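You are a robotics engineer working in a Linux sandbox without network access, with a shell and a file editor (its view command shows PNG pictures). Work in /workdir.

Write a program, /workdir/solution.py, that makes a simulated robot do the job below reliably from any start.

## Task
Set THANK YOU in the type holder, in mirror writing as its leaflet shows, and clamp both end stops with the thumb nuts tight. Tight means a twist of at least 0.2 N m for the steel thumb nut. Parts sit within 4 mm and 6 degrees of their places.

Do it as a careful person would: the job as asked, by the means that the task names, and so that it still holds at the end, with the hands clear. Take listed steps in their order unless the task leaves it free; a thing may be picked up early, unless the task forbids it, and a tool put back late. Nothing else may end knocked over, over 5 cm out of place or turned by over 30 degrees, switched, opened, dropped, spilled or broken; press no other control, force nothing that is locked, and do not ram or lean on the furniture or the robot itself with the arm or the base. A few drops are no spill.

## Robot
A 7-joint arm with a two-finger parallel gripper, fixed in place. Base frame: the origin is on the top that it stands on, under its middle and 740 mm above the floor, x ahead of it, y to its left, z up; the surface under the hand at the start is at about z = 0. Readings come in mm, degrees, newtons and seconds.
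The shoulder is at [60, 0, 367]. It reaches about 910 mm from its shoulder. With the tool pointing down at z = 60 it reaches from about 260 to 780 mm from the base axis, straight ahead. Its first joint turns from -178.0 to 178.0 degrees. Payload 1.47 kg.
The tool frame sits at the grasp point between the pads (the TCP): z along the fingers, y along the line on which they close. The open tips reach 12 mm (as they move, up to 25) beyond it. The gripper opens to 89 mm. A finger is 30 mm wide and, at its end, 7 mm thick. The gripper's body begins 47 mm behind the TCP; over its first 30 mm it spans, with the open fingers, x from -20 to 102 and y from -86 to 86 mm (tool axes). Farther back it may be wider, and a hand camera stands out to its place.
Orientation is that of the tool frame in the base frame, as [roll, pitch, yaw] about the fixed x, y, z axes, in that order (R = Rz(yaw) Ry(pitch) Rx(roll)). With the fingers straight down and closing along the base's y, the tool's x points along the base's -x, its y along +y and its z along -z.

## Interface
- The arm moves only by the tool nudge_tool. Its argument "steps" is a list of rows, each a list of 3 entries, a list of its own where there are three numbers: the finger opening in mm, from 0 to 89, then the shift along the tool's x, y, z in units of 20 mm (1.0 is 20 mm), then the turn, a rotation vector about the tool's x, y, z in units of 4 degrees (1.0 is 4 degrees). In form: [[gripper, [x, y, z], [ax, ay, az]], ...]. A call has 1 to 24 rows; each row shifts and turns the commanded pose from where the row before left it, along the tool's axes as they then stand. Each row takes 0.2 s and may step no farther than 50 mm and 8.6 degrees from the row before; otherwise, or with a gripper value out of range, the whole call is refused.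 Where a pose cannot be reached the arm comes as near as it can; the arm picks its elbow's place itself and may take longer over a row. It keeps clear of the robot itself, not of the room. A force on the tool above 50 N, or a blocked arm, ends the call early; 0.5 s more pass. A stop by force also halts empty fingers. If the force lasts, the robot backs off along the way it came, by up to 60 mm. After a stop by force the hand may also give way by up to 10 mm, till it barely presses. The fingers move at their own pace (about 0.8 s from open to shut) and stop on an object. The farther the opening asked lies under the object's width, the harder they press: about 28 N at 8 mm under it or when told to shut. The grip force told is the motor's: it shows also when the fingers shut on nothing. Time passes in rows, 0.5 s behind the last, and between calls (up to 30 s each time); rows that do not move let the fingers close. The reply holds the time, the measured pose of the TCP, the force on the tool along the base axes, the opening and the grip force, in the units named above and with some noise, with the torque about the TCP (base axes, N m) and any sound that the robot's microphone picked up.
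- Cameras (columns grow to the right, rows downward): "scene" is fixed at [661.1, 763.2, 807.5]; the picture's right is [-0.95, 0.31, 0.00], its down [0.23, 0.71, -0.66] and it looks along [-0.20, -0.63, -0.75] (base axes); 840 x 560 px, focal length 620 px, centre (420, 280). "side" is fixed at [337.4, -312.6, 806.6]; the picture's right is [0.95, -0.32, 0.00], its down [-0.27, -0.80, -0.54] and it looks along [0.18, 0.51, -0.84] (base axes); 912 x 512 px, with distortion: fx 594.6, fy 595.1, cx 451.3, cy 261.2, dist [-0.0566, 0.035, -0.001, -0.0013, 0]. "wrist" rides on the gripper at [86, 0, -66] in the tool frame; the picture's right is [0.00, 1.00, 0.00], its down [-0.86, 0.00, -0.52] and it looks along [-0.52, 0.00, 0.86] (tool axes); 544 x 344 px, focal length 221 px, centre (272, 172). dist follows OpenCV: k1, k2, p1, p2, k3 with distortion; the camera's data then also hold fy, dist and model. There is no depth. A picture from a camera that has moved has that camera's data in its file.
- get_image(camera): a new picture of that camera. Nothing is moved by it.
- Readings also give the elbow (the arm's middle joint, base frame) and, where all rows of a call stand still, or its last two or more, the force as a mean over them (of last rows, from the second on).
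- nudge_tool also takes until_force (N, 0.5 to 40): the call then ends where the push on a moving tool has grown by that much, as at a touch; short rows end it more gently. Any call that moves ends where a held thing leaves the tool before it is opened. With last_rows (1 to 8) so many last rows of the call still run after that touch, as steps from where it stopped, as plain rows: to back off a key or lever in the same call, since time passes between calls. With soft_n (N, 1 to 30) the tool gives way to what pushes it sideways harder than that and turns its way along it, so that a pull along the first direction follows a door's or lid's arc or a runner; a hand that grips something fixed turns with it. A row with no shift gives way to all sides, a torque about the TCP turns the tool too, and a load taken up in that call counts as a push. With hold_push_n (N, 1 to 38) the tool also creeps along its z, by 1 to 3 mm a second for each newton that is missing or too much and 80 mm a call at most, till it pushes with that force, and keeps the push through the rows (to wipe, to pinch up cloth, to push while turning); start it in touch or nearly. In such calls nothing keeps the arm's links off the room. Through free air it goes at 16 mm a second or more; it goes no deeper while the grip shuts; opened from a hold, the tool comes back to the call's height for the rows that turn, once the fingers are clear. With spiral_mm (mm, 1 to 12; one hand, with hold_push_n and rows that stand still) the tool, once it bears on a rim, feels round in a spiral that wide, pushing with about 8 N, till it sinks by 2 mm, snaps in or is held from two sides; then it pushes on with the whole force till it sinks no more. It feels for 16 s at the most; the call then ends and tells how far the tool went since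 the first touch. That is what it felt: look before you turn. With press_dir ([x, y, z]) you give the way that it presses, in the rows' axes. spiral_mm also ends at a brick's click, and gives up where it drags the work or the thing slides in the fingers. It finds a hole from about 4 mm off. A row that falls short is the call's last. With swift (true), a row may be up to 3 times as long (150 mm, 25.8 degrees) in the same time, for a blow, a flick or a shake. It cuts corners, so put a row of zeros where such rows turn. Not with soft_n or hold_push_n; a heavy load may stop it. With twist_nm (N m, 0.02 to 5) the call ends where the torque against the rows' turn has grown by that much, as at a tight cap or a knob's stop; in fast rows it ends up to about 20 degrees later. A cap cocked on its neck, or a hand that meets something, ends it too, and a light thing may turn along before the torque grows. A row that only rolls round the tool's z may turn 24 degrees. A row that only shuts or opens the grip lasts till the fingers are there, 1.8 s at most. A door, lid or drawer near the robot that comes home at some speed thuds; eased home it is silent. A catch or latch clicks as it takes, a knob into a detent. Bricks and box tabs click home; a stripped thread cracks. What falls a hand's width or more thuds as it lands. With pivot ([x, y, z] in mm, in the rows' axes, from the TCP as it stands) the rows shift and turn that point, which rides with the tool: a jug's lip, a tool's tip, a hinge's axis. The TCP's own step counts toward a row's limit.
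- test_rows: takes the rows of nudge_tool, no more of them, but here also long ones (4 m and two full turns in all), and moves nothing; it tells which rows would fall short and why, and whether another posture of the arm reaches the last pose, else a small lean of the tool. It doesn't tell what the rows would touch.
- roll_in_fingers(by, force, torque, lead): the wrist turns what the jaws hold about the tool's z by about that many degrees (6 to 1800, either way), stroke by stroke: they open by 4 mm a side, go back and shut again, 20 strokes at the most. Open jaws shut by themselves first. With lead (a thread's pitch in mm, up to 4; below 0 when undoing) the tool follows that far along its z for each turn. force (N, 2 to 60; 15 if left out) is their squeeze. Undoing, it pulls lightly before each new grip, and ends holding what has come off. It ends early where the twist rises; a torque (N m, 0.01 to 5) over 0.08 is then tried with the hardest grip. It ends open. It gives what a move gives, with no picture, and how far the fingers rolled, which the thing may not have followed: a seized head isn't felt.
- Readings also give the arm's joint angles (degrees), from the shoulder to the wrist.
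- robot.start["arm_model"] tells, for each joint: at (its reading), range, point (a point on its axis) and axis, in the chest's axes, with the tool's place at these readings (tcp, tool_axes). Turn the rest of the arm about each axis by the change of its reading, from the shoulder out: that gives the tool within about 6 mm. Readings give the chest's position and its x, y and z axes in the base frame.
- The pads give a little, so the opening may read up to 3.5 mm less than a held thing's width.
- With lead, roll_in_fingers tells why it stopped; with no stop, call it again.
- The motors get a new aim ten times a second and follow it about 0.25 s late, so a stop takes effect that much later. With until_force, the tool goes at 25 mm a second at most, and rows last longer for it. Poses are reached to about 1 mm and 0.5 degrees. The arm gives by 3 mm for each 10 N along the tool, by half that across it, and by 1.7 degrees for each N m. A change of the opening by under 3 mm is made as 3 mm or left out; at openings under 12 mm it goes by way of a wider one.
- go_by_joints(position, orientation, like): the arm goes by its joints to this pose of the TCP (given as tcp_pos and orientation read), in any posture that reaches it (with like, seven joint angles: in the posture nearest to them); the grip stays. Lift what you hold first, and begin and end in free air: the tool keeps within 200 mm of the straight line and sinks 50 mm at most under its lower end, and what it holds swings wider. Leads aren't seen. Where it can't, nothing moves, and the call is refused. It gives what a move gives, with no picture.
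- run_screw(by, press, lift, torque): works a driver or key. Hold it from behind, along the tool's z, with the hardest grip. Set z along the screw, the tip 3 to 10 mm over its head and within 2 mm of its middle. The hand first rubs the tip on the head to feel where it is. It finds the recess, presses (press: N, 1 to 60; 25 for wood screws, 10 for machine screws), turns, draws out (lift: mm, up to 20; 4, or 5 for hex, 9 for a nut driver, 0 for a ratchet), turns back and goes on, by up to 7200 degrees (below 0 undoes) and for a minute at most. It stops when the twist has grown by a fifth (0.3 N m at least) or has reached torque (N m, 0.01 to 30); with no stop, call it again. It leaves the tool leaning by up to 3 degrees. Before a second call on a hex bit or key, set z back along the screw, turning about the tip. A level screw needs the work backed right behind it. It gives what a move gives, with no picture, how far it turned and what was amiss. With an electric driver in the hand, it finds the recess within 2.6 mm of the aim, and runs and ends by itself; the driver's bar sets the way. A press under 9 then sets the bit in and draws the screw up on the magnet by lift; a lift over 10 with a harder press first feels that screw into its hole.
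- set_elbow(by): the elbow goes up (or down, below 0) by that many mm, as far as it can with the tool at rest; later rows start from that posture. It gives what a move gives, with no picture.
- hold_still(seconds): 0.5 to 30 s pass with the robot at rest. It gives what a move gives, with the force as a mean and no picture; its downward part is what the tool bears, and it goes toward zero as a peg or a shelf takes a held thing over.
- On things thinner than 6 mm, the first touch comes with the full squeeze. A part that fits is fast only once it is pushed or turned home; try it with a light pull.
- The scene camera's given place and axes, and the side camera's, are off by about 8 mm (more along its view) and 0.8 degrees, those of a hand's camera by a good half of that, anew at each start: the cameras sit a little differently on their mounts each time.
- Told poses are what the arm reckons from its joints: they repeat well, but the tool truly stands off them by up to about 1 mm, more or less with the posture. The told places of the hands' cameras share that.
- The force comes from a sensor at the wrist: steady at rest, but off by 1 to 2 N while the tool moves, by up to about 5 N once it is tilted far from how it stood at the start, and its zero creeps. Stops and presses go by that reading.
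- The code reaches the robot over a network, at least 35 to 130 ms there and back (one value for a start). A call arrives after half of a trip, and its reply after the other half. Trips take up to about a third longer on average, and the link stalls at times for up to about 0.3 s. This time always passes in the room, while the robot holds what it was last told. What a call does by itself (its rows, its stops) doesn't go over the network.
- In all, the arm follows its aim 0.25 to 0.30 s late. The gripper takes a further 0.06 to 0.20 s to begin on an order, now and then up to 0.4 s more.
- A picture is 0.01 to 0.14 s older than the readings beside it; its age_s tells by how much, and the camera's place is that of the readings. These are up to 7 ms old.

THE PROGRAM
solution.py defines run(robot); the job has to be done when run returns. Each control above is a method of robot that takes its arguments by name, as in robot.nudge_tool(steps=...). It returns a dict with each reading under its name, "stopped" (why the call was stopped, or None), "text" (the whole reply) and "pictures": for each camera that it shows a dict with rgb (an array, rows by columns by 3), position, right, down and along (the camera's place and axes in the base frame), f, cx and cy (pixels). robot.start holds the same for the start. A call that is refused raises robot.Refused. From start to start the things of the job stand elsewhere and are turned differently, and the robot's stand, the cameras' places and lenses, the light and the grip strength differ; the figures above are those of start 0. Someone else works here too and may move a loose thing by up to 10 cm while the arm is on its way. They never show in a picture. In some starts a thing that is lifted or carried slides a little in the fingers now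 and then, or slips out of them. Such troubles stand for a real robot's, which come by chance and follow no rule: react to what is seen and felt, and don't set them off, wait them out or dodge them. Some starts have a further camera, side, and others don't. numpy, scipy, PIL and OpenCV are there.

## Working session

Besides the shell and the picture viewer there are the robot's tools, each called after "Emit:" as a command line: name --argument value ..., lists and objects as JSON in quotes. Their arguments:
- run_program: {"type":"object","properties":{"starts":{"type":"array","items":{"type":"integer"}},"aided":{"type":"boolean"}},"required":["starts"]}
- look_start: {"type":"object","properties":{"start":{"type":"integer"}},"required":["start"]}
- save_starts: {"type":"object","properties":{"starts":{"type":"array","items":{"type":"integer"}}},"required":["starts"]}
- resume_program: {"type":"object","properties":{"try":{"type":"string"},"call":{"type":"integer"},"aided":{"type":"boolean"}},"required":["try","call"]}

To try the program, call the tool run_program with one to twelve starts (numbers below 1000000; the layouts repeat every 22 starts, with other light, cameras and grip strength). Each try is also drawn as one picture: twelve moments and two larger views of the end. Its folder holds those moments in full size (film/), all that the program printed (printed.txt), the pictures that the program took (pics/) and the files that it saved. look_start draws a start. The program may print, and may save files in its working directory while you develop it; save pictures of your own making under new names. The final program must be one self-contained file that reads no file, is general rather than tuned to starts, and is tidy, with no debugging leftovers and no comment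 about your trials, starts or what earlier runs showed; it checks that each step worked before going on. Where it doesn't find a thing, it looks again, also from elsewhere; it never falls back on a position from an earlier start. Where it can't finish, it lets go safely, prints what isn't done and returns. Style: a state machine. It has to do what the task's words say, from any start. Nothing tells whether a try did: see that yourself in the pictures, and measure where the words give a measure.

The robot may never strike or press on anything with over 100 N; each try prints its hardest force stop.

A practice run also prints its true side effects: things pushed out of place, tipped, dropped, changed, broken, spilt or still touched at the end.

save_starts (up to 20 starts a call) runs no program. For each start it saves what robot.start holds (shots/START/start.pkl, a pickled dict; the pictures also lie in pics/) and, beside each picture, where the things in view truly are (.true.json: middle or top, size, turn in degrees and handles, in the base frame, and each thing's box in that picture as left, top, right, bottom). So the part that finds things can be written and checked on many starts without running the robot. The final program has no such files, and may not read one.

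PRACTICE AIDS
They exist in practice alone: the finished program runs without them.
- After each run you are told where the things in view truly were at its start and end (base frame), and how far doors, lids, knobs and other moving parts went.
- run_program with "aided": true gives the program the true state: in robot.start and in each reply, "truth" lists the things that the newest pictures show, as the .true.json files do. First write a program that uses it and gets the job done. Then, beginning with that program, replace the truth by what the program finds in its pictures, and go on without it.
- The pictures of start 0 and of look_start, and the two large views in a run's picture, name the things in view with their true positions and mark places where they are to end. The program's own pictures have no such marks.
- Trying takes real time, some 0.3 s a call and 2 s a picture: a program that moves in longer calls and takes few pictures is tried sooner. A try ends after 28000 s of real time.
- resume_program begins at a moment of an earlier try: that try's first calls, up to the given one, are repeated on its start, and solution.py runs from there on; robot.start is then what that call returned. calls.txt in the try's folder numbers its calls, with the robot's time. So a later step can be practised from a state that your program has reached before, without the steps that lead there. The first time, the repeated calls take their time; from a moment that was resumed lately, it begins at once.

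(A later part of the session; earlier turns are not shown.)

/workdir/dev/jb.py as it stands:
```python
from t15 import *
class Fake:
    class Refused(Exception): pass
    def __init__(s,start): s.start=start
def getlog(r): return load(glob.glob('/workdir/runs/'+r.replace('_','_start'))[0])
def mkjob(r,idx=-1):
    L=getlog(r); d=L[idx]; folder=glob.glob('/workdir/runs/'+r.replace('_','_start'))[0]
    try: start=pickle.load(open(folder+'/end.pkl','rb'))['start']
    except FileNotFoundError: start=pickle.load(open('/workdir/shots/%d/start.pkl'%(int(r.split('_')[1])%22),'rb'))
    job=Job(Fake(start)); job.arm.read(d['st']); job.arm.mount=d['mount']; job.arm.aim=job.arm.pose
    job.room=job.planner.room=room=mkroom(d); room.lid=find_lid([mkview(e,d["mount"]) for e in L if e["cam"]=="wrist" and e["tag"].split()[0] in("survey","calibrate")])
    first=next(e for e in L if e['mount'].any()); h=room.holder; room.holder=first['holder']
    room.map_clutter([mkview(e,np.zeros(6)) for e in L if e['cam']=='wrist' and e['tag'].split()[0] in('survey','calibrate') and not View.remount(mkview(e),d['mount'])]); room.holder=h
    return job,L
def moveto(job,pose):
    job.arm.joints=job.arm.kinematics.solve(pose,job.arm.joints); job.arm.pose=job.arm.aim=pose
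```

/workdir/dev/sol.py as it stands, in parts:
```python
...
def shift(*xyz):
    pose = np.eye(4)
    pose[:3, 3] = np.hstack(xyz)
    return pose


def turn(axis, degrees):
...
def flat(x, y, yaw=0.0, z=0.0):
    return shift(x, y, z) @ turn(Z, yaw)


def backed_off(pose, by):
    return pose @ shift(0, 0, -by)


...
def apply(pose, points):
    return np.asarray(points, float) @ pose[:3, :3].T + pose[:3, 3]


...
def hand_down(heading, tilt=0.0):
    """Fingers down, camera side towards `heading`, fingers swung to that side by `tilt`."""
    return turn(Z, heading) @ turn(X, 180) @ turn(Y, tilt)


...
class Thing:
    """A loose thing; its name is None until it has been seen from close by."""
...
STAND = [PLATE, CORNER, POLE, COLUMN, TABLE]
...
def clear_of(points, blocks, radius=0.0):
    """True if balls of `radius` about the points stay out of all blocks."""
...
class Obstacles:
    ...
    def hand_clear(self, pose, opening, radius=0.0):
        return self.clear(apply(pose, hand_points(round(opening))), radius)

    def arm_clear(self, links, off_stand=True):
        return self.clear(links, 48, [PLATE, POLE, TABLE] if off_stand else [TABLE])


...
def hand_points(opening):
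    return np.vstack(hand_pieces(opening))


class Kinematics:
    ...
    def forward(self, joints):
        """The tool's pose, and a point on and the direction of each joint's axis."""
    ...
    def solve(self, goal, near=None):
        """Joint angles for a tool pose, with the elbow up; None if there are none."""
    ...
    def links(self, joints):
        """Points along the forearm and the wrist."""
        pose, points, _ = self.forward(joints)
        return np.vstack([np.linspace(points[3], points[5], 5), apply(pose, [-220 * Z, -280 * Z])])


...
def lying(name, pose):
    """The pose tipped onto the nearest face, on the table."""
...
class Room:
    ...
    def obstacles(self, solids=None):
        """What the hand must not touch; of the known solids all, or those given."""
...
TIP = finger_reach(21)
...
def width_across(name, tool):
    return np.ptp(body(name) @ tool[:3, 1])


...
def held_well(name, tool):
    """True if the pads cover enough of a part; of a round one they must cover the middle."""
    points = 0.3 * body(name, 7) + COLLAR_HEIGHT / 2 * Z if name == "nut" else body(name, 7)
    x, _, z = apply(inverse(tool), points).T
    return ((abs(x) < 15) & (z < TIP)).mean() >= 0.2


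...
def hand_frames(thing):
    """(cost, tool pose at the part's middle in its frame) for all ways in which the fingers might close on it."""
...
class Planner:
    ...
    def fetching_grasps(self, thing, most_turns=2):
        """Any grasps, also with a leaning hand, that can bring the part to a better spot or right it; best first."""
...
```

Emit:
run_program --starts '[22001,22002,22003,22004,22005,22006,22007,22008,22009,22010,22011]'

```text
start 22001: the program ran to its end; ended at 771 s after 523 calls; force stops 0; side effects: none; picture: runs/062_start22001/film.png
truly, at the start (base frame, mm): type holder middle [198.0, 399.0, 19.0], turned 159.0 degrees; letter t type middle [243.0, 769.0, 12.0], turned 120.0 degrees; letter h type middle [317.0, 259.0, 12.0], turned -16.0 degrees; letter a type middle [282.0, 521.0, 12.0], turned 146.0 degrees; letter n type middle [343.0, 120.0, 12.0], turned 137.0 degrees; letter k type middle [176.0, 513.0, 12.0], turned -74.0 degrees; brass space middle [250.0, 221.0, 10.0], turned 172.0 degrees; letter y type middle [88.0, 519.0, 12.0], turned 141.0 degrees; letter o type middle [235.0, 144.0, 12.0], turned 4.0 degrees; letter u type middle [275.0, 670.0, 12.0], turned -103.0 degrees; black end stop middle [163.0, 730.0, 8.0], turned -119.0 degrees; black end stop middle [165.0, 150.0, 8.0], turned -132.0 degrees; steel thumb nut middle [382.0, 706.0, 7.0], turned 70.0 degrees; steel thumb nut middle [426.0, 110.0, 7.0], turned 57.0 degrees
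truly, at the end (base frame, mm): type holder middle [198.0, 398.0, 19.0], turned 159.0 degrees; letter t type middle [134.0, 423.0, 32.0], turned 159.0 degrees; letter h type middle [149.0, 417.0, 32.0], turned 159.0 degrees; letter a type middle [166.0, 411.0, 32.0], turned 159.0 degrees; letter n type middle [182.0, 405.0, 32.0], turned -21.0 degrees; letter k type middle [197.0, 398.0, 32.0], turned 159.0 degrees; brass space middle [212.0, 393.0, 30.0], turned -21.0 degrees; letter y type middle [227.0, 387.0, 32.0], turned 159.0 degrees; letter o type middle [245.0, 380.0, 32.0], turned -21.0 degrees; letter u type middle [261.0, 374.0, 32.0], turned 159.0 degrees; black end stop middle [293.0, 361.0, 19.0], turned -21.0 degrees; black end stop middle [102.0, 436.0, 19.0], turned 159.0 degrees; steel thumb nut middle [305.0, 357.0, 33.0], turned 42.0 degrees; steel thumb nut middle [91.0, 440.0, 33.0], turned -95.0 degrees; letter e type middle [270.0, 615.0, 12.0], turned -87.0 degrees; letter v type middle [200.0, 90.0, 12.0], turned -90.0 degrees
THANK YOU is set and both end stops are clamped.
On the way: the T lies awkwardly (1x).
On the way: the stop lies awkwardly (2x).
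On the way: the nut lies awkwardly (1x).

start 22002: the program ran to its end; ended at 733 s after 515 calls; force stops 0; side effects: none; picture: runs/062_start22002/film.png
truly, at the start (base frame, mm): type holder middle [123.0, 350.0, 19.0], turned -30.0 degrees; letter t type middle [186.0, 510.0, 12.0], turned 154.0 degrees; letter h type middle [174.0, 22.0, 12.0], turned 58.0 degrees; letter a type middle [258.0, 739.0, 12.0], turned 129.0 degrees; letter n type middle [317.0, 188.0, 12.0], turned -163.0 degrees; letter k type middle [155.0, 633.0, 12.0], turned 70.0 degrees; brass space middle [301.0, 102.0, 10.0], turned 109.0 degrees; letter y type middle [415.0, 605.0, 12.0], turned 83.0 degrees; letter o type middle [239.0, 190.0, 12.0], turned -97.0 degrees; letter u type middle [287.0, 383.0, 12.0], turned -172.0 degrees; black end stop middle [390.0, 362.0, 8.0], turned -9.0 degrees; black end stop middle [381.0, 228.0, 8.0], turned -20.0 degrees; steel thumb nut middle [348.0, 452.0, 7.0], turned 51.0 degrees; steel thumb nut middle [381.0, 116.0, 7.0], turned 69.0 degrees; type leaflet middle [564.0, 437.0, 133.0], turned -88.0 degrees; letter e type middle [270.0, 615.0, 12.0], turned -87.0 degrees
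truly, at the end (base frame, mm): type holder middle [123.0, 350.0, 19.0], turned -30.0 degrees; letter t type middle [63.0, 384.0, 32.0], turned 150.0 degrees; letter h type middle [78.0, 376.0, 32.0], turned 150.0 degrees; letter a type middle [92.0, 367.0, 32.0], turned 150.0 degrees; letter n type middle [108.0, 359.0, 32.0], turned -30.0 degrees; letter k type middle [123.0, 350.0, 32.0], turned 150.0 degrees; brass space middle [136.0, 342.0, 30.0], turned -29.0 degrees; letter y type middle [150.0, 335.0, 32.0], turned 150.0 degrees; letter o type middle [166.0, 325.0, 32.0], turned 150.0 degrees; letter u type middle [182.0, 317.0, 32.0], turned 150.0 degrees; black end stop middle [34.0, 401.0, 19.0], turned 150.0 degrees; black end stop middle [213.0, 299.0, 19.0], turned -29.0 degrees; steel thumb nut middle [23.0, 406.0, 33.0], turned -141.0 degrees; steel thumb nut middle [223.0, 293.0, 33.0], turned 123.0 degrees; letter v type middle [200.0, 90.0, 12.0], turned -90.0 degrees; letter e type middle [270.0, 615.0, 12.0], turned -87.0 degrees
THANK YOU is set and both end stops are clamped.
On the way: the H lies awkwardly (1x).
On the way: the A lies awkwardly (1x).

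start 22003: the program ran to its end; ended at 979 s after 644 calls; force stops 0; side effects: none; picture: runs/062_start22003/film.png
truly, at the start (base frame, mm): type holder middle [190.0, 350.0, 19.0], turned -90.0 degrees; letter t type middle [91.0, 392.0, 12.0], turned 174.0 degrees; letter h type middle [101.0, 249.0, 12.0], turned -169.0 degrees; letter a type middle [250.0, 566.0, 12.0], turned 126.0 degrees; letter n type middle [298.0, 36.0, 12.0], turned 110.0 degrees; letter k type middle [321.0, 598.0, 12.0], turned 60.0 degrees; brass space middle [411.0, 37.0, 10.0], turned 2.0 degrees; letter y type middle [69.0, 749.0, 12.0], turned 32.0 degrees; letter o type middle [274.0, 128.0, 12.0], turned -160.0 degrees; letter u type middle [274.0, 676.0, 12.0], turned -91.0 degrees; black end stop middle [291.0, 467.0, 8.0], turned -61.0 degrees; black end stop middle [226.0, 95.0, 8.0], turned -79.0 degrees; steel thumb nut middle [392.0, 717.0, 7.0], turned 36.0 degrees; steel thumb nut middle [317.0, 245.0, 7.0], turned -17.0 degrees; type leaflet middle [498.0, 330.0, 133.0], turned -92.0 degrees; letter r type middle [220.0, 30.0, 12.0], turned -90.0 degrees
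truly, at the end (base frame, mm): type holder middle [206.0, 355.0, 19.0], turned -84.0 degrees; letter t type middle [199.0, 422.0, 32.0], turned 96.0 degrees; letter h type middle [201.0, 406.0, 32.0], turned 96.0 degrees; letter a type middle [203.0, 389.0, 32.0], turned 96.0 degrees; letter n type middle [204.0, 371.0, 32.0], turned 96.0 degrees; letter k type middle [206.0, 355.0, 32.0], turned 96.0 degrees; brass space middle [208.0, 339.0, 30.0], turned 96.0 degrees; letter y type middle [209.0, 323.0, 32.0], turned 96.0 degrees; letter o type middle [210.0, 306.0, 32.0], turned -84.0 degrees; letter u type middle [212.0, 288.0, 32.0], turned 96.0 degrees; black end stop middle [196.0, 458.0, 19.0], turned 96.0 degrees; black end stop middle [216.0, 252.0, 19.0], turned -84.0 degrees; steel thumb nut middle [217.0, 241.0, 33.0], turned 123.0 degrees; steel thumb nut middle [195.0, 469.0, 33.0], turned 129.0 degrees; letter v type middle [150.0, 90.0, 12.0], turned -90.0 degrees; letter e type middle [220.0, 615.0, 12.0], turned -87.0 degrees
THANK YOU is set and both end stops are clamped.
On the way: the holder stands in the way of the hand (1x).
On the way: the H slipped out of the fingers (1x).
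On the way: the H lies awkwardly (1x).
On the way: the space has slid in the fingers (1x).
On the way: the space slipped out of the fingers (1x).
On the way: the Y lies awkwardly (1x).
On the way: the U has slid in the fingers (1x).
On the way: the stop lies awkwardly (1x).
On the way: the stop slipped out of the fingers (1x).
On the way: the nut lies awkwardly (1x).

start 22004: the program ran to its end; ended at 689 s after 484 calls; force stops 0; side effects: none; picture: runs/062_start22004/film.png
truly, at the start (base frame, mm): type holder middle [240.0, -141.0, 19.0], turned -114.0 degrees; letter t type middle [553.0, -315.0, 12.0], turned 108.0 degrees; letter h type middle [-69.0, -313.0, 12.0], turned 145.0 degrees; letter a type middle [580.0, -454.0, 12.0], turned 75.0 degrees; letter n type middle [-103.0, -439.0, 12.0], turned 71.0 degrees; letter k type middle [471.0, -305.0, 12.0], turned 121.0 degrees; brass space middle [20.0, -309.0, 10.0], turned -138.0 degrees; letter y type middle [557.0, -106.0, 12.0], turned -99.0 degrees; letter o type middle [64.0, -343.0, 12.0], turned -29.0 degrees; letter u type middle [478.0, -257.0, 12.0], turned -90.0 degrees; black end stop middle [295.0, -366.0, 8.0], turned 102.0 degrees; black end stop middle [-166.0, -315.0, 8.0], turned -90.0 degrees; steel thumb nut middle [58.0, -223.0, 7.0], turned -44.0 degrees; steel thumb nut middle [-17.0, -252.0, 7.0], turned 19.0 degrees; type leaflet middle [262.0, -528.0, 133.0], turned -179.0 degrees; letter e type middle [515.0, -270.0, 12.0], turned -177.0 degrees
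truly, at the end (base frame, mm): type holder middle [240.0, -141.0, 19.0], turned -114.0 degrees; letter t type middle [267.0, -79.0, 32.0], turned 66.0 degrees; letter h type middle [260.0, -93.0, 32.0], turned 66.0 degrees; letter a type middle [254.0, -109.0, 32.0], turned 66.0 degrees; letter n type middle [246.0, -125.0, 32.0], turned -114.0 degrees; letter k type middle [240.0, -141.0, 32.0], turned 66.0 degrees; brass space middle [233.0, -155.0, 30.0], turned 66.0 degrees; letter y type middle [227.0, -170.0, 32.0], turned 67.0 degrees; letter o type middle [219.0, -186.0, 32.0], turned 67.0 degrees; letter u type middle [212.0, -202.0, 32.0], turned 66.0 degrees; black end stop middle [282.0, -47.0, 19.0], turned 66.0 degrees; black end stop middle [198.0, -235.0, 19.0], turned -114.0 degrees; steel thumb nut middle [286.0, -36.0, 33.0], turned 162.0 degrees; steel thumb nut middle [193.0, -246.0, 33.0], turned -106.0 degrees; letter v type middle [-10.0, -200.0, 12.0], turned 180.0 degrees; letter e type middle [515.0, -270.0, 12.0], turned -177.0 degrees
THANK YOU is set and both end stops are clamped.

start 22005: the program ran to its end; ended at 854 s after 592 calls; force stops 0; side effects: none; picture: runs/062_start22005/film.png
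truly, at the start (base frame, mm): type holder middle [358.0, 41.0, 19.0], turned -143.0 degrees; letter t type middle [324.0, 213.0, 12.0], turned 165.0 degrees; letter h type middle [188.0, -146.0, 12.0], turned 171.0 degrees; letter a type middle [504.0, 263.0, 12.0], turned -18.0 degrees; letter n type middle [162.0, -290.0, 12.0], turned 33.0 degrees; letter k type middle [354.0, 248.0, 12.0], turned -47.0 degrees; brass space middle [209.0, 116.0, 10.0], turned 27.0 degrees; letter y type middle [191.0, 34.0, 12.0], turned -26.0 degrees; letter o type middle [259.0, -171.0, 12.0], turned 24.0 degrees; letter u type middle [438.0, -58.0, 12.0], turned 139.0 degrees; black end stop middle [462.0, 14.0, 8.0], turned 69.0 degrees; black end stop middle [339.0, -245.0, 8.0], turned -109.0 degrees; steel thumb nut middle [357.0, 348.0, 7.0], turned -169.0 degrees; steel thumb nut middle [188.0, -252.0, 7.0], turned 49.0 degrees; letter e type middle [555.0, 244.0, 12.0], turned -132.0 degrees; type leaflet middle [620.0, -111.0, 133.0], turned -139.0 degrees
truly, at the end (base frame, mm): type holder middle [366.0, 28.0, 19.0], turned -137.0 degrees; letter t type middle [416.0, 74.0, 32.0], turned 42.0 degrees; letter h type middle [404.0, 63.0, 32.0], turned 43.0 degrees; letter a type middle [391.0, 51.0, 32.0], turned 43.0 degrees; letter n type middle [378.0, 39.0, 32.0], turned -137.0 degrees; letter k type middle [366.0, 28.0, 32.0], turned 43.0 degrees; brass space middle [354.0, 17.0, 30.0], turned 43.0 degrees; letter y type middle [343.0, 6.0, 32.0], turned 43.0 degrees; letter o type middle [329.0, -6.0, 32.0], turned 43.0 degrees; letter u type middle [316.0, -18.0, 32.0], turned 43.0 degrees; black end stop middle [443.0, 98.0, 19.0], turned 42.0 degrees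; black end stop middle [291.0, -41.0, 19.0], turned -137.0 degrees; steel thumb nut middle [282.0, -50.0, 33.0], turned 72.0 degrees; steel thumb nut middle [451.0, 106.0, 33.0], turned -100.0 degrees; letter v type middle [134.0, -78.0, 12.0], turned -135.0 degrees; type leaflet middle [620.0, -111.0, 133.0], turned -139.0 degrees
THANK YOU is set and both end stops are clamped.
On the way: the holder stands in the way of the hand (1x).
On the way: the H lies awkwardly (1x).
On the way: the A slipped out of the fingers (1x).
On the way: the A lies awkwardly (1x).
On the way: the fingers shut on nothing in place of the K (1x).
On the way: the space lies awkwardly (1x).
On the way: the Y lies awkwardly (1x).

start 22006: the program ran to its end; ended at 512 s after 368 calls; force stops 0; side effects: none; picture: runs/062_start22006/film.png
truly, at the start (base frame, mm): type holder middle [88.0, 366.0, 19.0], turned -6.0 degrees; letter t type middle [133.0, 495.0, 12.0], turned 78.0 degrees; letter h type middle [389.0, 132.0, 12.0], turned -27.0 degrees; letter a type middle [195.0, 475.0, 12.0], turned 45.0 degrees; letter n type middle [224.0, 171.0, 12.0], turned 114.0 degrees; letter k type middle [215.0, 724.0, 12.0], turned -132.0 degrees; brass space middle [137.0, 224.0, 10.0], turned 123.0 degrees; letter y type middle [347.0, 494.0, 12.0], turned 65.0 degrees; letter o type middle [298.0, 379.0, 12.0], turned -35.0 degrees; letter u type middle [26.0, 665.0, 12.0], turned 110.0 degrees; black end stop middle [276.0, 589.0, 8.0], turned -103.0 degrees; black end stop middle [334.0, 285.0, 8.0], turned 145.0 degrees; steel thumb nut middle [102.0, 636.0, 7.0], turned -122.0 degrees; steel thumb nut middle [244.0, 225.0, 7.0], turned 112.0 degrees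; letter v type middle [150.0, 140.0, 12.0], turned -90.0 degrees
truly, at the end (base frame, mm): type holder middle [88.0, 366.0, 19.0], turned -6.0 degrees; letter t type middle [20.0, 374.0, 32.0], turned 174.0 degrees; letter h type middle [37.0, 371.0, 32.0], turned 173.0 degrees; letter a type middle [54.0, 370.0, 32.0], turned 173.0 degrees; letter n type middle [71.0, 368.0, 32.0], turned -7.0 degrees; letter k type middle [88.0, 366.0, 32.0], turned 173.0 degrees; brass space middle [114.0, 183.0, 7.0], turned 59.0 degrees; letter y type middle [347.0, 494.0, 12.0], turned 65.0 degrees; letter o type middle [298.0, 379.0, 12.0], turned -35.0 degrees; letter u type middle [26.0, 665.0, 12.0], turned 110.0 degrees; black end stop middle [276.0, 589.0, 8.0], turned -103.0 degrees; black end stop middle [334.0, 285.0, 8.0], turned 145.0 degrees; steel thumb nut middle [102.0, 636.0, 7.0], turned -122.0 degrees; steel thumb nut middle [244.0, 225.0, 7.0], turned 112.0 degrees; letter v type middle [150.0, 140.0, 12.0], turned -90.0 degrees; letter r type middle [220.0, 80.0, 12.0], turned -90.0 degrees
Not done: space, Y, O, U, stop, stop, nut, nut; the space cannot be reached.
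On the way: the T slipped out of the fingers (1x).
On the way: the K lies awkwardly (1x).
On the way: the space lies awkwardly (1x).
On the way: the space slipped out of the fingers (1x).
On the way: the space cannot be reached (19x).

start 22007: the program ran to its end; ended at 658 s after 457 calls; force stops 0; side effects: none; picture: runs/062_start22007/film.png
truly, at the start (base frame, mm): type holder middle [108.0, 438.0, 19.0], turned -80.0 degrees; letter t type middle [354.0, 493.0, 12.0], turned 135.0 degrees; letter h type middle [376.0, 3.0, 12.0], turned -11.0 degrees; letter a type middle [412.0, 149.0, 12.0], turned -45.0 degrees; letter n type middle [286.0, 4.0, 12.0], turned -168.0 degrees; letter k type middle [454.0, 571.0, 12.0], turned 82.0 degrees; brass space middle [253.0, 234.0, 10.0], turned 121.0 degrees; letter y type middle [271.0, 702.0, 12.0], turned 108.0 degrees; letter o type middle [358.0, 73.0, 12.0], turned 167.0 degrees; letter u type middle [258.0, 315.0, 12.0], turned 35.0 degrees; black end stop middle [371.0, 309.0, 8.0], turned 170.0 degrees; black end stop middle [300.0, 68.0, 8.0], turned 78.0 degrees; steel thumb nut middle [309.0, 389.0, 7.0], turned 111.0 degrees; steel thumb nut middle [404.0, -122.0, 7.0], turned 180.0 degrees; letter e type middle [270.0, 515.0, 12.0], turned -87.0 degrees
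truly, at the end (base frame, mm): type holder middle [108.0, 438.0, 19.0], turned -80.0 degrees; letter t type middle [97.0, 505.0, 32.0], turned 100.0 degrees; letter h type middle [99.0, 489.0, 32.0], turned 100.0 degrees; letter a type middle [102.0, 472.0, 32.0], turned 100.0 degrees; letter n type middle [105.0, 455.0, 32.0], turned 100.0 degrees; letter k type middle [108.0, 438.0, 32.0], turned 100.0 degrees; brass space middle [110.0, 423.0, 30.0], turned 100.0 degrees; letter y type middle [114.0, 407.0, 32.0], turned 100.0 degrees; letter o type middle [117.0, 390.0, 32.0], turned -80.0 degrees; letter u type middle [119.0, 372.0, 32.0], turned 100.0 degrees; black end stop middle [90.0, 540.0, 19.0], turned 100.0 degrees; black end stop middle [126.0, 336.0, 19.0], turned -80.0 degrees; steel thumb nut middle [88.0, 551.0, 33.0], turned 111.0 degrees; steel thumb nut middle [128.0, 325.0, 33.0], turned -179.0 degrees; letter e type middle [270.0, 515.0, 12.0], turned -87.0 degrees
THANK YOU is set and both end stops are clamped.
On the way: the Y lies awkwardly (1x).

start 22008: the program ran to its end; ended at 763 s after 538 calls; force stops 0; side effects: none; picture: runs/062_start22008/film.png
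truly, at the start (base frame, mm): type holder middle [222.0, 350.0, 19.0], turned 85.0 degrees; letter t type middle [269.0, 627.0, 12.0], turned 126.0 degrees; letter h type middle [373.0, 426.0, 12.0], turned 25.0 degrees; letter a type middle [305.0, 495.0, 12.0], turned -49.0 degrees; letter n type middle [187.0, 30.0, 12.0], turned 102.0 degrees; letter k type middle [233.0, 749.0, 12.0], turned 123.0 degrees; brass space middle [361.0, 185.0, 10.0], turned 111.0 degrees; letter y type middle [23.0, 562.0, 12.0], turned -86.0 degrees; letter o type middle [313.0, 240.0, 12.0], turned 63.0 degrees; letter u type middle [421.0, 710.0, 12.0], turned -134.0 degrees; black end stop middle [361.0, 516.0, 8.0], turned -47.0 degrees; black end stop middle [331.0, 316.0, 8.0], turned 30.0 degrees; steel thumb nut middle [293.0, 674.0, 7.0], turned -73.0 degrees; steel thumb nut middle [305.0, 153.0, 7.0], turned 160.0 degrees; letter v type middle [150.0, 140.0, 12.0], turned -90.0 degrees; letter r type middle [220.0, 80.0, 12.0], turned -90.0 degrees
truly, at the end (base frame, mm): type holder middle [229.0, 342.0, 19.0], turned 86.0 degrees; letter t type middle [234.0, 410.0, 32.0], turned 87.0 degrees; letter h type middle [232.0, 394.0, 32.0], turned 87.0 degrees; letter a type middle [232.0, 376.0, 32.0], turned 87.0 degrees; letter n type middle [230.0, 359.0, 32.0], turned -93.0 degrees; letter k type middle [229.0, 342.0, 32.0], turned 87.0 degrees; brass space middle [228.0, 326.0, 30.0], turned 86.0 degrees; letter y type middle [227.0, 309.0, 32.0], turned 86.0 degrees; letter o type middle [226.0, 292.0, 32.0], turned 86.0 degrees; letter u type middle [225.0, 273.0, 32.0], turned 86.0 degrees; black end stop middle [222.0, 239.0, 19.0], turned -94.0 degrees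; black end stop middle [236.0, 445.0, 19.0], turned 87.0 degrees; steel thumb nut middle [221.0, 227.0, 33.0], turned -173.0 degrees; steel thumb nut middle [237.0, 456.0, 33.0], turned -60.0 degrees; letter v type middle [150.0, 140.0, 12.0], turned -90.0 degrees; letter r type middle [220.0, 80.0, 12.0], turned -90.0 degrees
THANK YOU is set and both end stops are clamped.
On the way: the holder stands in the way of the hand (1x).
On the way: the N lies awkwardly (1x).
On the way: the K lies awkwardly (1x).
On the way: the U lies awkwardly (1x).

start 22009: the program ran to its end; ended at 641 s after 454 calls; force stops 0; side effects: none; picture: runs/062_start22009/film.png
truly, at the start (base frame, mm): type holder middle [245.0, 318.0, 19.0], turned 85.0 degrees; letter t type middle [144.0, 434.0, 12.0], turned 113.0 degrees; letter h type middle [347.0, -20.0, 12.0], turned -156.0 degrees; letter a type middle [210.0, 490.0, 12.0], turned -136.0 degrees; letter n type middle [313.0, 19.0, 12.0], turned 73.0 degrees; letter k type middle [137.0, 277.0, 12.0], turned 159.0 degrees; brass space middle [354.0, 246.0, 10.0], turned -108.0 degrees; letter y type middle [81.0, 342.0, 12.0], turned 127.0 degrees; letter o type middle [379.0, 305.0, 12.0], turned -20.0 degrees; letter u type middle [395.0, 552.0, 12.0], turned 127.0 degrees; black end stop middle [355.0, 424.0, 8.0], turned -142.0 degrees; black end stop middle [323.0, 157.0, 8.0], turned 90.0 degrees; steel thumb nut middle [127.0, 380.0, 7.0], turned -114.0 degrees; steel thumb nut middle [394.0, 149.0, 7.0], turned 58.0 degrees; letter e type middle [270.0, 565.0, 12.0], turned -87.0 degrees
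truly, at the end (base frame, mm): type holder middle [245.0, 318.0, 19.0], turned 85.0 degrees; letter t type middle [251.0, 386.0, 32.0], turned 86.0 degrees; letter h type middle [249.0, 369.0, 32.0], turned 85.0 degrees; letter a type middle [248.0, 352.0, 32.0], turned 85.0 degrees; letter n type middle [246.0, 335.0, 32.0], turned 85.0 degrees; letter k type middle [245.0, 318.0, 32.0], turned 85.0 degrees; brass space middle [244.0, 302.0, 30.0], turned -95.0 degrees; letter y type middle [242.0, 287.0, 32.0], turned 85.0 degrees; letter o type middle [241.0, 269.0, 32.0], turned 85.0 degrees; letter u type middle [240.0, 251.0, 32.0], turned 85.0 degrees; black end stop middle [253.0, 421.0, 19.0], turned 85.0 degrees; black end stop middle [237.0, 216.0, 19.0], turned -95.0 degrees; steel thumb nut middle [236.0, 204.0, 33.0], turned 141.0 degrees; steel thumb nut middle [254.0, 432.0, 33.0], turned -138.0 degrees; letter e type middle [270.0, 565.0, 12.0], turned -87.0 degrees; letter v type middle [200.0, 40.0, 12.0], turned -90.0 degrees
THANK YOU is set and both end stops are clamped.
On the way: the K lies awkwardly (1x).

start 22010: the program ran to its end; ended at 633 s after 441 calls; force stops 0; side effects: none; picture: runs/062_start22010/film.png
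truly, at the start (base frame, mm): type holder middle [240.0, 300.0, 19.0], turned -90.0 degrees; letter t type middle [356.0, 245.0, 12.0], turned -111.0 degrees; letter h type middle [324.0, 307.0, 12.0], turned -16.0 degrees; letter a type middle [114.0, 479.0, 12.0], turned -78.0 degrees; letter n type middle [326.0, 154.0, 12.0], turned -155.0 degrees; letter k type middle [413.0, 585.0, 12.0], turned 106.0 degrees; brass space middle [411.0, 194.0, 10.0], turned -10.0 degrees; letter y type middle [166.0, 504.0, 12.0], turned -167.0 degrees; letter o type middle [481.0, 22.0, 12.0], turned -103.0 degrees; letter u type middle [304.0, 522.0, 12.0], turned -168.0 degrees; black end stop middle [312.0, 459.0, 8.0], turned -3.0 degrees; black end stop middle [386.0, 339.0, 8.0], turned 37.0 degrees; steel thumb nut middle [404.0, 435.0, 7.0], turned -129.0 degrees; steel thumb nut middle [401.0, 35.0, 7.0], turned 94.0 degrees; letter e type middle [270.0, 565.0, 12.0], turned -87.0 degrees
truly, at the end (base frame, mm): type holder middle [240.0, 300.0, 19.0], turned -90.0 degrees; letter t type middle [240.0, 368.0, 32.0], turned 90.0 degrees; letter h type middle [240.0, 351.0, 32.0], turned 90.0 degrees; letter a type middle [240.0, 334.0, 32.0], turned 90.0 degrees; letter n type middle [240.0, 317.0, 32.0], turned -90.0 degrees; letter k type middle [240.0, 300.0, 32.0], turned 90.0 degrees; brass space middle [240.0, 284.0, 30.0], turned 90.0 degrees; letter y type middle [240.0, 268.0, 32.0], turned 90.0 degrees; letter o type middle [240.0, 250.0, 32.0], turned -90.0 degrees; letter u type middle [240.0, 233.0, 32.0], turned 90.0 degrees; black end stop middle [240.0, 197.0, 19.0], turned -90.0 degrees; black end stop middle [240.0, 403.0, 19.0], turned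 90.0 degrees; steel thumb nut middle [240.0, 185.0, 33.0], turned 157.0 degrees; steel thumb nut middle [240.0, 414.0, 33.0], turned -94.0 degrees; letter v type middle [200.0, 40.0, 12.0], turned -90.0 degrees; letter e type middle [270.0, 565.0, 12.0], turned -87.0 degrees
THANK YOU is set and both end stops are clamped.

start 22011: the program ran to its end; ended at 721 s after 509 calls; force stops 0; side effects: none; picture: runs/062_start22011/film.png
truly, at the start (base frame, mm): type holder middle [346.0, 78.0, 19.0], turned -135.0 degrees; letter t type middle [529.0, 194.0, 12.0], turned 170.0 degrees; letter h type middle [160.0, -47.0, 12.0], turned 134.0 degrees; letter a type middle [582.0, 153.0, 12.0], turned 30.0 degrees; letter n type middle [333.0, -201.0, 12.0], turned 86.0 degrees; letter k type middle [527.0, 334.0, 12.0], turned -24.0 degrees; brass space middle [208.0, 76.0, 10.0], turned -134.0 degrees; letter y type middle [496.0, 299.0, 12.0], turned 4.0 degrees; letter o type middle [419.0, 39.0, 12.0], turned 125.0 degrees; letter u type middle [499.0, 79.0, 12.0], turned -58.0 degrees; black end stop middle [655.0, 268.0, 8.0], turned 142.0 degrees; black end stop middle [369.0, -142.0, 8.0], turned 30.0 degrees; steel thumb nut middle [411.0, 314.0, 7.0], turned 117.0 degrees; steel thumb nut middle [343.0, -53.0, 7.0], turned 162.0 degrees; type leaflet middle [628.0, -104.0, 133.0], turned -136.0 degrees; letter e type middle [555.0, 244.0, 12.0], turned -132.0 degrees
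truly, at the end (base frame, mm): type holder middle [356.0, 67.0, 19.0], turned -130.0 degrees; letter t type middle [400.0, 119.0, 32.0], turned 50.0 degrees; letter h type middle [390.0, 107.0, 32.0], turned 50.0 degrees; letter a type middle [379.0, 93.0, 32.0], turned 50.0 degrees; letter n type middle [367.0, 79.0, 32.0], turned -130.0 degrees; letter k type middle [356.0, 67.0, 32.0], turned 50.0 degrees; brass space middle [345.0, 55.0, 30.0], turned -130.0 degrees; letter y type middle [335.0, 43.0, 32.0], turned 50.0 degrees; letter o type middle [324.0, 29.0, 32.0], turned 50.0 degrees; letter u type middle [312.0, 16.0, 32.0], turned 50.0 degrees; black end stop middle [290.0, -11.0, 19.0], turned -130.0 degrees; black end stop middle [423.0, 146.0, 19.0], turned 50.0 degrees; steel thumb nut middle [282.0, -21.0, 33.0], turned 38.0 degrees; steel thumb nut middle [430.0, 154.0, 33.0], turned -98.0 degrees; letter v type middle [134.0, -78.0, 12.0], turned -135.0 degrees; letter e type middle [555.0, 244.0, 12.0], turned -132.0 degrees
THANK YOU is set and both end stops are clamped.
On the way: the holder stands in the way of the hand (1x).
On the way: the H lies awkwardly (1x).
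On the way: the space lies awkwardly (1x).
```

View /workdir/runs/062_start22006/film.png

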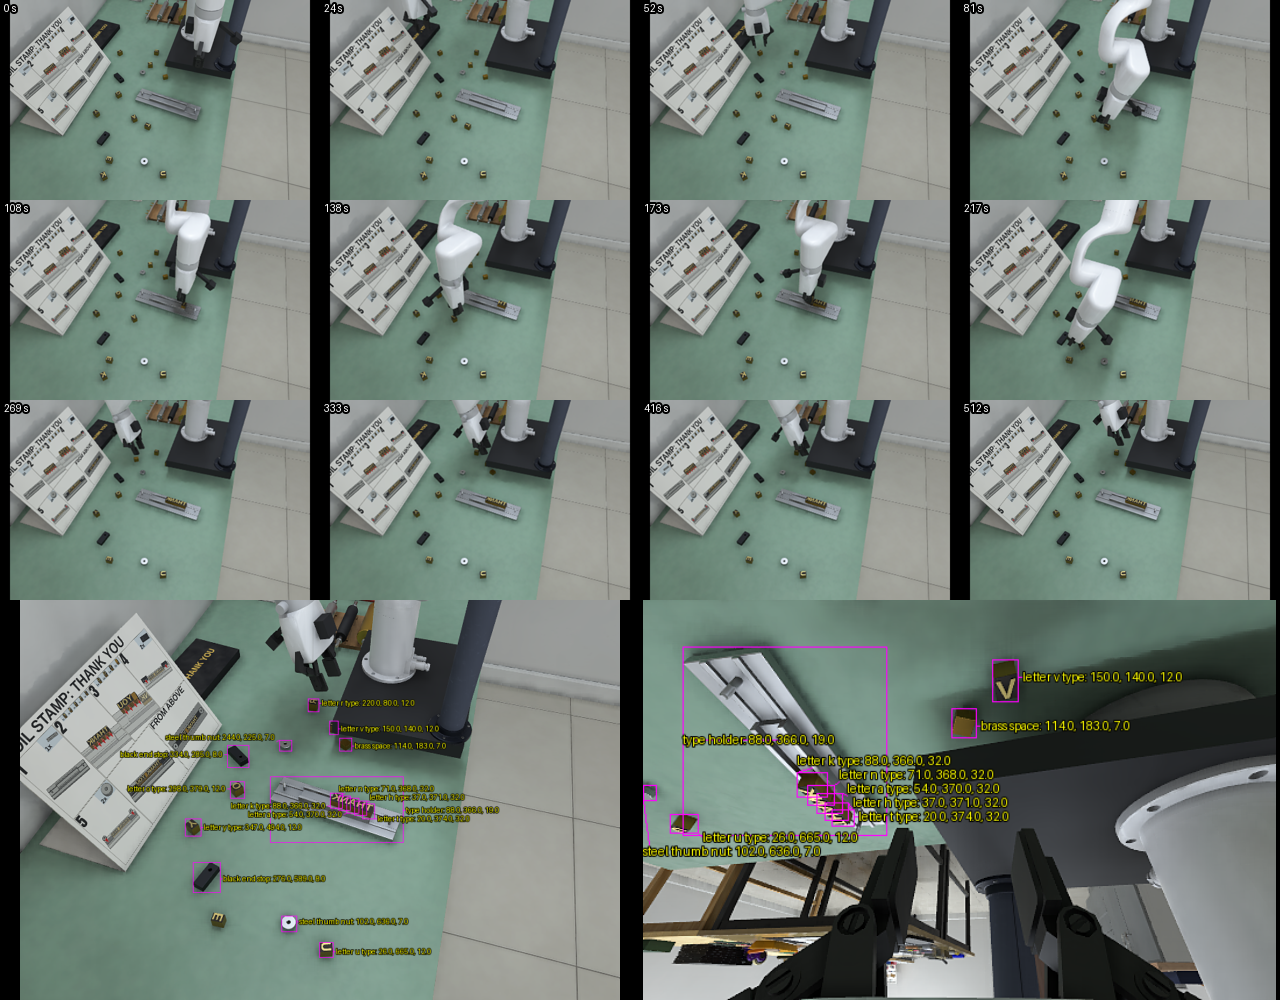

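```bash
cd /workdir/runs/062_start22006; ls pics | grep png | tail -75 | tr '\n' ' '; sed -n '195,260p' calls.txt | awk '{printf "%s:%s:%s ",$1,$2,substr($4,1,3)}'; ls ../058_start138 ../054_start116
```

```text
248_wrist.png 250_wrist.png 253_wrist.png 255_wrist.png 257_wrist.png 259_wrist.png 261_wrist.png 264_wrist.png 266_wrist.png 268_wrist.png 270_wrist.png 272_wrist.png 274_wrist.png 276_wrist.png 279_wrist.png 281_wrist.png 283_wrist.png 285_wrist.png 287_wrist.png 290_wrist.png 292_wrist.png 294_wrist.png 296_wrist.png 298_wrist.png 300_wrist.png 302_wrist.png 304_wrist.png 306_wrist.png 309_wrist.png 311_wrist.png 313_wrist.png 315_wrist.png 317_wrist.png 319_wrist.png 321_wrist.png 323_wrist.png 325_wrist.png 327_wrist.png 330_wrist.png 332_wrist.png 334_wrist.png 336_wrist.png 338_wrist.png 340_wrist.png 342_wrist.png 344_wrist.png 346_wrist.png 348_wrist.png 350_wrist.png 356_wrist.png 358_wrist.png 360_wrist.png 362_wrist.png 364_wrist.png 367_wrist.png 369_wrist.png 371_wrist.png 373_wrist.png 375_wrist.png 377_wrist.png 379_wrist.png 381_wrist.png 383_wrist.png 385_wrist.png 387_wrist.png 389_wrist.png 391_wrist.png 394_wrist.png 396_wrist.png 398_wrist.png 400_wrist.png 402_wrist.png 404_wrist.png 406_wrist.png 408_wrist.png 195:281.8:nud 196:283.1:go_ 197:283.2:get 198:287.6:go_ 199:287.7:get 200:291.2:go_ 201:291.3:get 202:295.6:go_ 203:295.8:get 204:299.4:go_ 205:299.5:get 206:302.3:go_ 207:302.4:get 208:303.6:go_ 209:303.7:get 210:305.2:go_ 211:305.3:get 212:306.7:go_ 213:306.8:get 214:313.1:go_ 215:313.2:get 216:314.3:go_ 217:314.4:get 218:315.8:go_ 219:315.9:get 220:317.4:go_ 221:317.5:get 222:318.9:go_ 223:319.0:get 224:323.3:go_ 225:323.4:get 226:327.8:go_ 227:327.9:get 228:333.2:go_ 229:333.3:get 230:334.9:go_ 231:335.0:get 232:336.6:go_ 233:336.7:get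 234:338.3:go_ 235:338.4:get 236:342.1:go_ 237:342.2:get 238:345.1:go_ 239:345.1:get 240:350.0:go_ 241:350.1:get 242:351.8:go_ 243:351.9:get 244:353.5:go_ 245:353.6:get 246:358.3:go_ 247:358.4:get 248:365.1:go_ 249:365.2:get 250:368.1:go_ 251:368.2:get 252:374.0:go_ 253:374.1:get 254:376.0:go_ 255:376.1:get 256:378.1:go_ 257:378.2:get 258:379.5:go_ 259:379.6:get 260:382.8:go_ ../054_start116:
calls.txt
dbg.txt
end.pkl
film.png
log.pkl
printed.txt
solution.py

../058_start138:
calls.txt
dbg.txt
end.pkl
film
film.png
log.pkl
pics
printed.txt
solution.py
```

```bash
cd /workdir/dev; cat > t71.py <<'EOF'
from jb import *
import sol
L=getlog('054_116'); idx=next(i for i,e in enumerate(L) if e['tag'].startswith('approach space'))
job,L=mkjob('054_116',idx); R=job.room; P=job.planner; A=job.arm
print(A.kinematics.low,A.kinematics.high)
R.things=[t for t in R.things if t.name!='space']
th=Thing('space',lying('space',flat(114,183,59)@turn(Y,90))); name='space'; print(th.pose.round(2))
print(len(list(P.fetching_grasps(th))))
ob=R.obstacles()
why=collections.defaultdict(list)
for cost,frame in hand_frames(th):
    h=th.pose@frame; tilt=np.degrees(np.arctan2(h[2,0],-h[2,2])); head=np.degrees(np.arctan2(-h[1,2],-h[0,2]))
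    if abs(tilt)<30 or not -70<head<160: continue
    res=[]
    for depth in (3.5,-0.5,-2.5,-4.5,-6):
        tool=frame@shift(0,0,depth-TIP); hand=th.pose@tool; w=width_across(name,tool)
        pts=apply(hand,hand_points(round(w+6))); r=''
        if not held_well(name,tool): r+='h'
        for k,b in zip('PCOLT',STAND):
            if not clear_of(pts,[b]): r+=k
        if not clear_of(pts,ob.blocks): r+='b'
        j=A.kinematics.solve(hand); j2=A.kinematics.solve(backed_off(hand,50))
        if j is None: r+='J'
        if j2 is None: r+='j'
        if j is not None and not ob.arm_clear(A.kinematics.links(j)): r+='A'
        res.append(r or 'ok')
    why[round(head)].append((round(tilt),' '.join(res)))
for h in sorted(why): print(h,sorted(set(why[h])))
EOF
python3 t71.py
```

```text
[-170.  -111.  -170.    -0.5 -170.   -90.  -165. ] [170.  113.  170.  178.5 170.  173.  165. ]
[[  0.    -0.86   0.52 114.  ]
 [  0.     0.52   0.86 183.  ]
 [ -1.    -0.     0.     7.  ]
 [  0.     0.     0.     1.  ]]
0
-59 [(-35, 'PT PT PT Pj hPj'), (35, 'PTj PTj PTj Pj hPj'), (45, 'PTj PTj PTj PTj hPTj'), (55, 'PTj PTj PTj PTj hPTj')]
-46 [(-35, 'PT PTb PTb Pb hPb'), (35, 'PTJj PTJj PTJj PJj hPJj'), (45, 'PTj PTj PTj PTJj hPTJj'), (55, 'PTj PTj PTj PTJj PTJj')]
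-31 [(-35, 'PT PT PT P hP'), (35, 'PTJj PTJj PTJj PJj hPJj'), (45, 'PTJj PTJj PTJj PTJj hPTJj'), (55, 'TbJj PTbJj PTbJj PTbJj hPTbJj')]
-16 [(-35, 'PT PT PT P hP'), (35, 'PTJj PTJj PTJj PJj hPJj'), (45, 'PTbJj PTJj PTbJj PTbJj hTbJj'), (55, 'TbJj TbJj TbJj TbJj TbJj')]
-3 [(-35, 'PCT PCT PCT PC hC'), (35, 'PCTJj PCTJj PCTJj PCJj hCJj'), (45, 'TbJj TbJj TbJj TbJj hTbJj'), (55, 'TbJj TbJj TbJj TbJj hTbJj')]
31 [(-35, 'PCT PCT PCT PC hPC'), (35, 'PCTJj PCTJj PCTJj PCJj hPCJj'), (45, 'CTJj CTJj CTJj CTJj hCTJj'), (55, 'TJj TJj TJj TJj hTJj')]
44 [(-35, 'PCT PCT PCT PC hPC'), (35, 'PCTJj PCTJj PCTJj PCJj hPCJj'), (45, 'PCTJj CTJj CTJj CTJj hCTJj'), (55, 'TJj TJj TJj TJj hTJj')]
59 [(-35, 'PCT PCT PCT PC hPC'), (35, 'PCTJj PCTJj PCTJj PCJj hPCJj'), (45, 'PCTJj PCTJj PCTJj PCTJj hPCTJj'), (55, 'CTJj CTJj CTJj TJj hTJj')]
74 [(-35, 'PCT PCT PCT PC hPC'), (35, 'PCTJj PCTJj PCTJj PCJj hPCJj'), (45, 'PCTJj PCTJj CTJj CTJj hTJj'), (55, 'TJj TJj TJj TJj hTJj')]
87 [(-35, 'PCT PCT PCT PC hPC'), (35, 'PCTJj PCTJj PCTJj PCJj hPCJj'), (45, 'PCTJj CTJj CTJj CTJj hCTJj'), (55, 'TJj TJj TJj TJj hTJj')]
121 [(-35, 'PCT PT PT P hP'), (35, 'PCTJj PTJj PTJj PJj hPJj'), (45, 'PTJj PTJj PTJj PTJj hPTJj'), (55, 'PTJj PTJj PTJj PTJj hPTJj')]
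134 [(-35, 'PT PT PT P hP'), (35, 'PTJj PTJj PTJj PJj hPJj'), (45, 'PTJj PTJj PTJj PTJj hPTJj'), (55, 'PTJj PTJj PTJj PTJj PTJj')]
149 [(-35, 'PT PT PT P hP'), (35, 'PTJj PTJj PTJj PJj hPJj'), (45, 'PTJj PTJj PTJj PTJj hPTJj'), (55, 'PTJj PTJj PTJj PTJj hPTJj')]
```

```bash
cd /workdir/dev; cat > t72.py <<'EOF'
from jb import *
import sol
L=getlog('054_116'); idx=next(i for i,e in enumerate(L) if e['tag'].startswith('approach space'))
job,L=mkjob('054_116',idx); R=job.room; P=job.planner; A=job.arm; K=A.kinematics
R.things=[t for t in R.things if t.name!='space']; ob=R.obstacles()
print(K.forward(np.zeros(7))[1].round(),K.forward(np.zeros(7))[0].round())
rng=np.random.default_rng(0)
for head in (0,31,59,87):
  for tilt in (55,70):
    hand=shift(114,183,14)@hand_down(head+180,tilt)@shift(0,0,-TIP-2)
    print(head,tilt,hand[:3,2].round(2),hand[:3,0].round(2),ob.hand_clear(hand,27))
    sols=[]
    for k in range(60):
        seed=np.r_[50,rng.uniform(0,70),rng.uniform(-70,70),rng.uniform(90,170),rng.uniform(-170,170),rng.uniform(-80,120),rng.uniform(-160,160)]
        j=K.solve(hand,seed)
        if j is not None:
            j2=K.solve(backed_off(hand,50),j)
            sols.append((round(min((j-K.low).min(),(K.high-j).min())),j.round().tolist(),j2 is not None,ob.arm_clear(K.links(j))))
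    for s in sorted(sols,reverse=True)[:4]: print('    ',s)
    print('    n',len(sols))
EOF
python3 t72.py; grep -n "def hand_down" -A4 src/10_geometry.py
```

```text
[[  60.    0.  367.]
 [  60.    0.  367.]
 [  60.    0.  660.]
 [ 112.    0.  660.]
 [  35.    0. 1003.]
 [  35.    0. 1003.]
 [ -41.    0. 1100.]] [[  -1.   -0.    0.  -41.]
 [   0.   -1.    0.    0.]
 [   0.    0.    1. 1249.]
 [   0.    0.    0.    1.]]
0 55 [-0.82  0.   -0.57] [-0.57 -0.    0.82] True
     (34, [-30.0, 61.0, 47.0, 144.0, -30.0, 52.0, -127.0], True, True)
     (29, [41.0, 64.0, -12.0, 117.0, -139.0, -61.0, -11.0], True, True)
     (29, [38.0, 64.0, -9.0, 116.0, -141.0, -60.0, -8.0], True, True)
     (26, [-19.0, 52.0, 41.0, 145.0, -14.0, 47.0, -139.0], True, True)
    n 27
0 70 [-0.94  0.   -0.34] [-0.34 -0.    0.94] False
     (35, [-30.0, 75.0, 45.0, 131.0, -27.0, 68.0, -130.0], True, True)
     (32, [-36.0, 81.0, 48.0, 130.0, -34.0, 72.0, -124.0], True, True)
     (29, [-25.0, 70.0, 42.0, 131.0, -20.0, 65.0, -136.0], True, True)
     (29, [-39.0, 84.0, 50.0, 129.0, -37.0, 74.0, -121.0], True, True)
    n 26
31 55 [-0.7  -0.42 -0.57] [-0.49 -0.3   0.82] True
     (39, [-17.0, 74.0, 56.0, 131.0, -44.0, 76.0, -125.0], True, True)
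     (33, [-10.0, 65.0, 51.0, 132.0, -35.0, 70.0, -132.0], True, True)
     (30, [-7.0, 61.0, 48.0, 133.0, -31.0, 67.0, -135.0], True, True)
     (24, [-0.0, 55.0, 43.0, 134.0, -23.0, 63.0, -141.0], True, True)
    n 37
31 70 [-0.81 -0.48 -0.34] [-0.29 -0.18  0.94] False
     (31, [-7.0, 77.0, 48.0, 118.0, -31.0, 85.0, -134.0], True, True)
     (30, [-6.0, 76.0, 48.0, 118.0, -30.0, 84.0, -135.0], True, True)
     (22, [-17.0, 91.0, 57.0, 116.0, -43.0, 94.0, -123.0], True, True)
     (15, [103.0, 78.0, -51.0, 114.0, 56.0, 109.0, 150.0], True, True)
    n 28
59 55 [-0.42 -0.7  -0.57] [-0.3  -0.49  0.82] False
     (33, [-0.0, 76.0, 58.0, 125.0, -49.0, 89.0, -132.0], True, True)
     (29, [4.0, 70.0, 55.0, 126.0, -45.0, 84.0, -136.0], True, True)
     (29, [4.0, 70.0, 54.0, 126.0, -44.0, 84.0, -136.0], True, True)
     (22, [127.0, 70.0, -55.0, 124.0, 52.0, 92.0, 143.0], True, False)
    n 35
59 70 [-0.48 -0.81 -0.34] [-0.18 -0.29  0.94] False
     (25, [14.0, 77.0, 48.0, 111.0, -36.0, 96.0, -140.0], True, True)
     (21, [18.0, 73.0, 44.0, 111.0, -31.0, 92.0, -144.0], True, True)
     (21, [18.0, 72.0, 44.0, 111.0, -31.0, 92.0, -144.0], True, True)
     (19, [116.0, 77.0, -49.0, 109.0, 45.0, 104.0, 146.0], True, True)
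    n 19
87 55 [-0.04 -0.82 -0.57] [-0.03 -0.57  0.82] True
     (25, [10.0, 88.0, 66.0, 122.0, -63.0, 108.0, -134.0], True, True)
     (24, [137.0, 63.0, -49.0, 126.0, 39.0, 79.0, 141.0], True, False)
     (23, [19.0, 71.0, 56.0, 124.0, -52.0, 93.0, -142.0], True, True)
     (23, [18.0, 72.0, 57.0, 124.0, -53.0, 94.0, -142.0], True, True)
    n 28
87 70 [-0.05 -0.94 -0.34] [-0.02 -0.34  0.94] False
     (20, [144.0, 93.0, -60.0, 108.0, 49.0, 109.0, 129.0], True, False)
     (20, [30.0, 79.0, 50.0, 109.0, -45.0, 105.0, -145.0], True, True)
     (19, [126.0, 71.0, -42.0, 111.0, 30.0, 92.0, 146.0], True, False)
     (18, [125.0, 69.0, -41.0, 111.0, 28.0, 91.0, 147.0], True, False)
    n 27
84:def hand_down(heading, tilt=0.0):
85-    """Fingers down, camera side towards `heading`, fingers swung to that side by `tilt`."""
86-    return turn(Z, heading) @ turn(X, 180) @ turn(Y, tilt)
87-
88-
```

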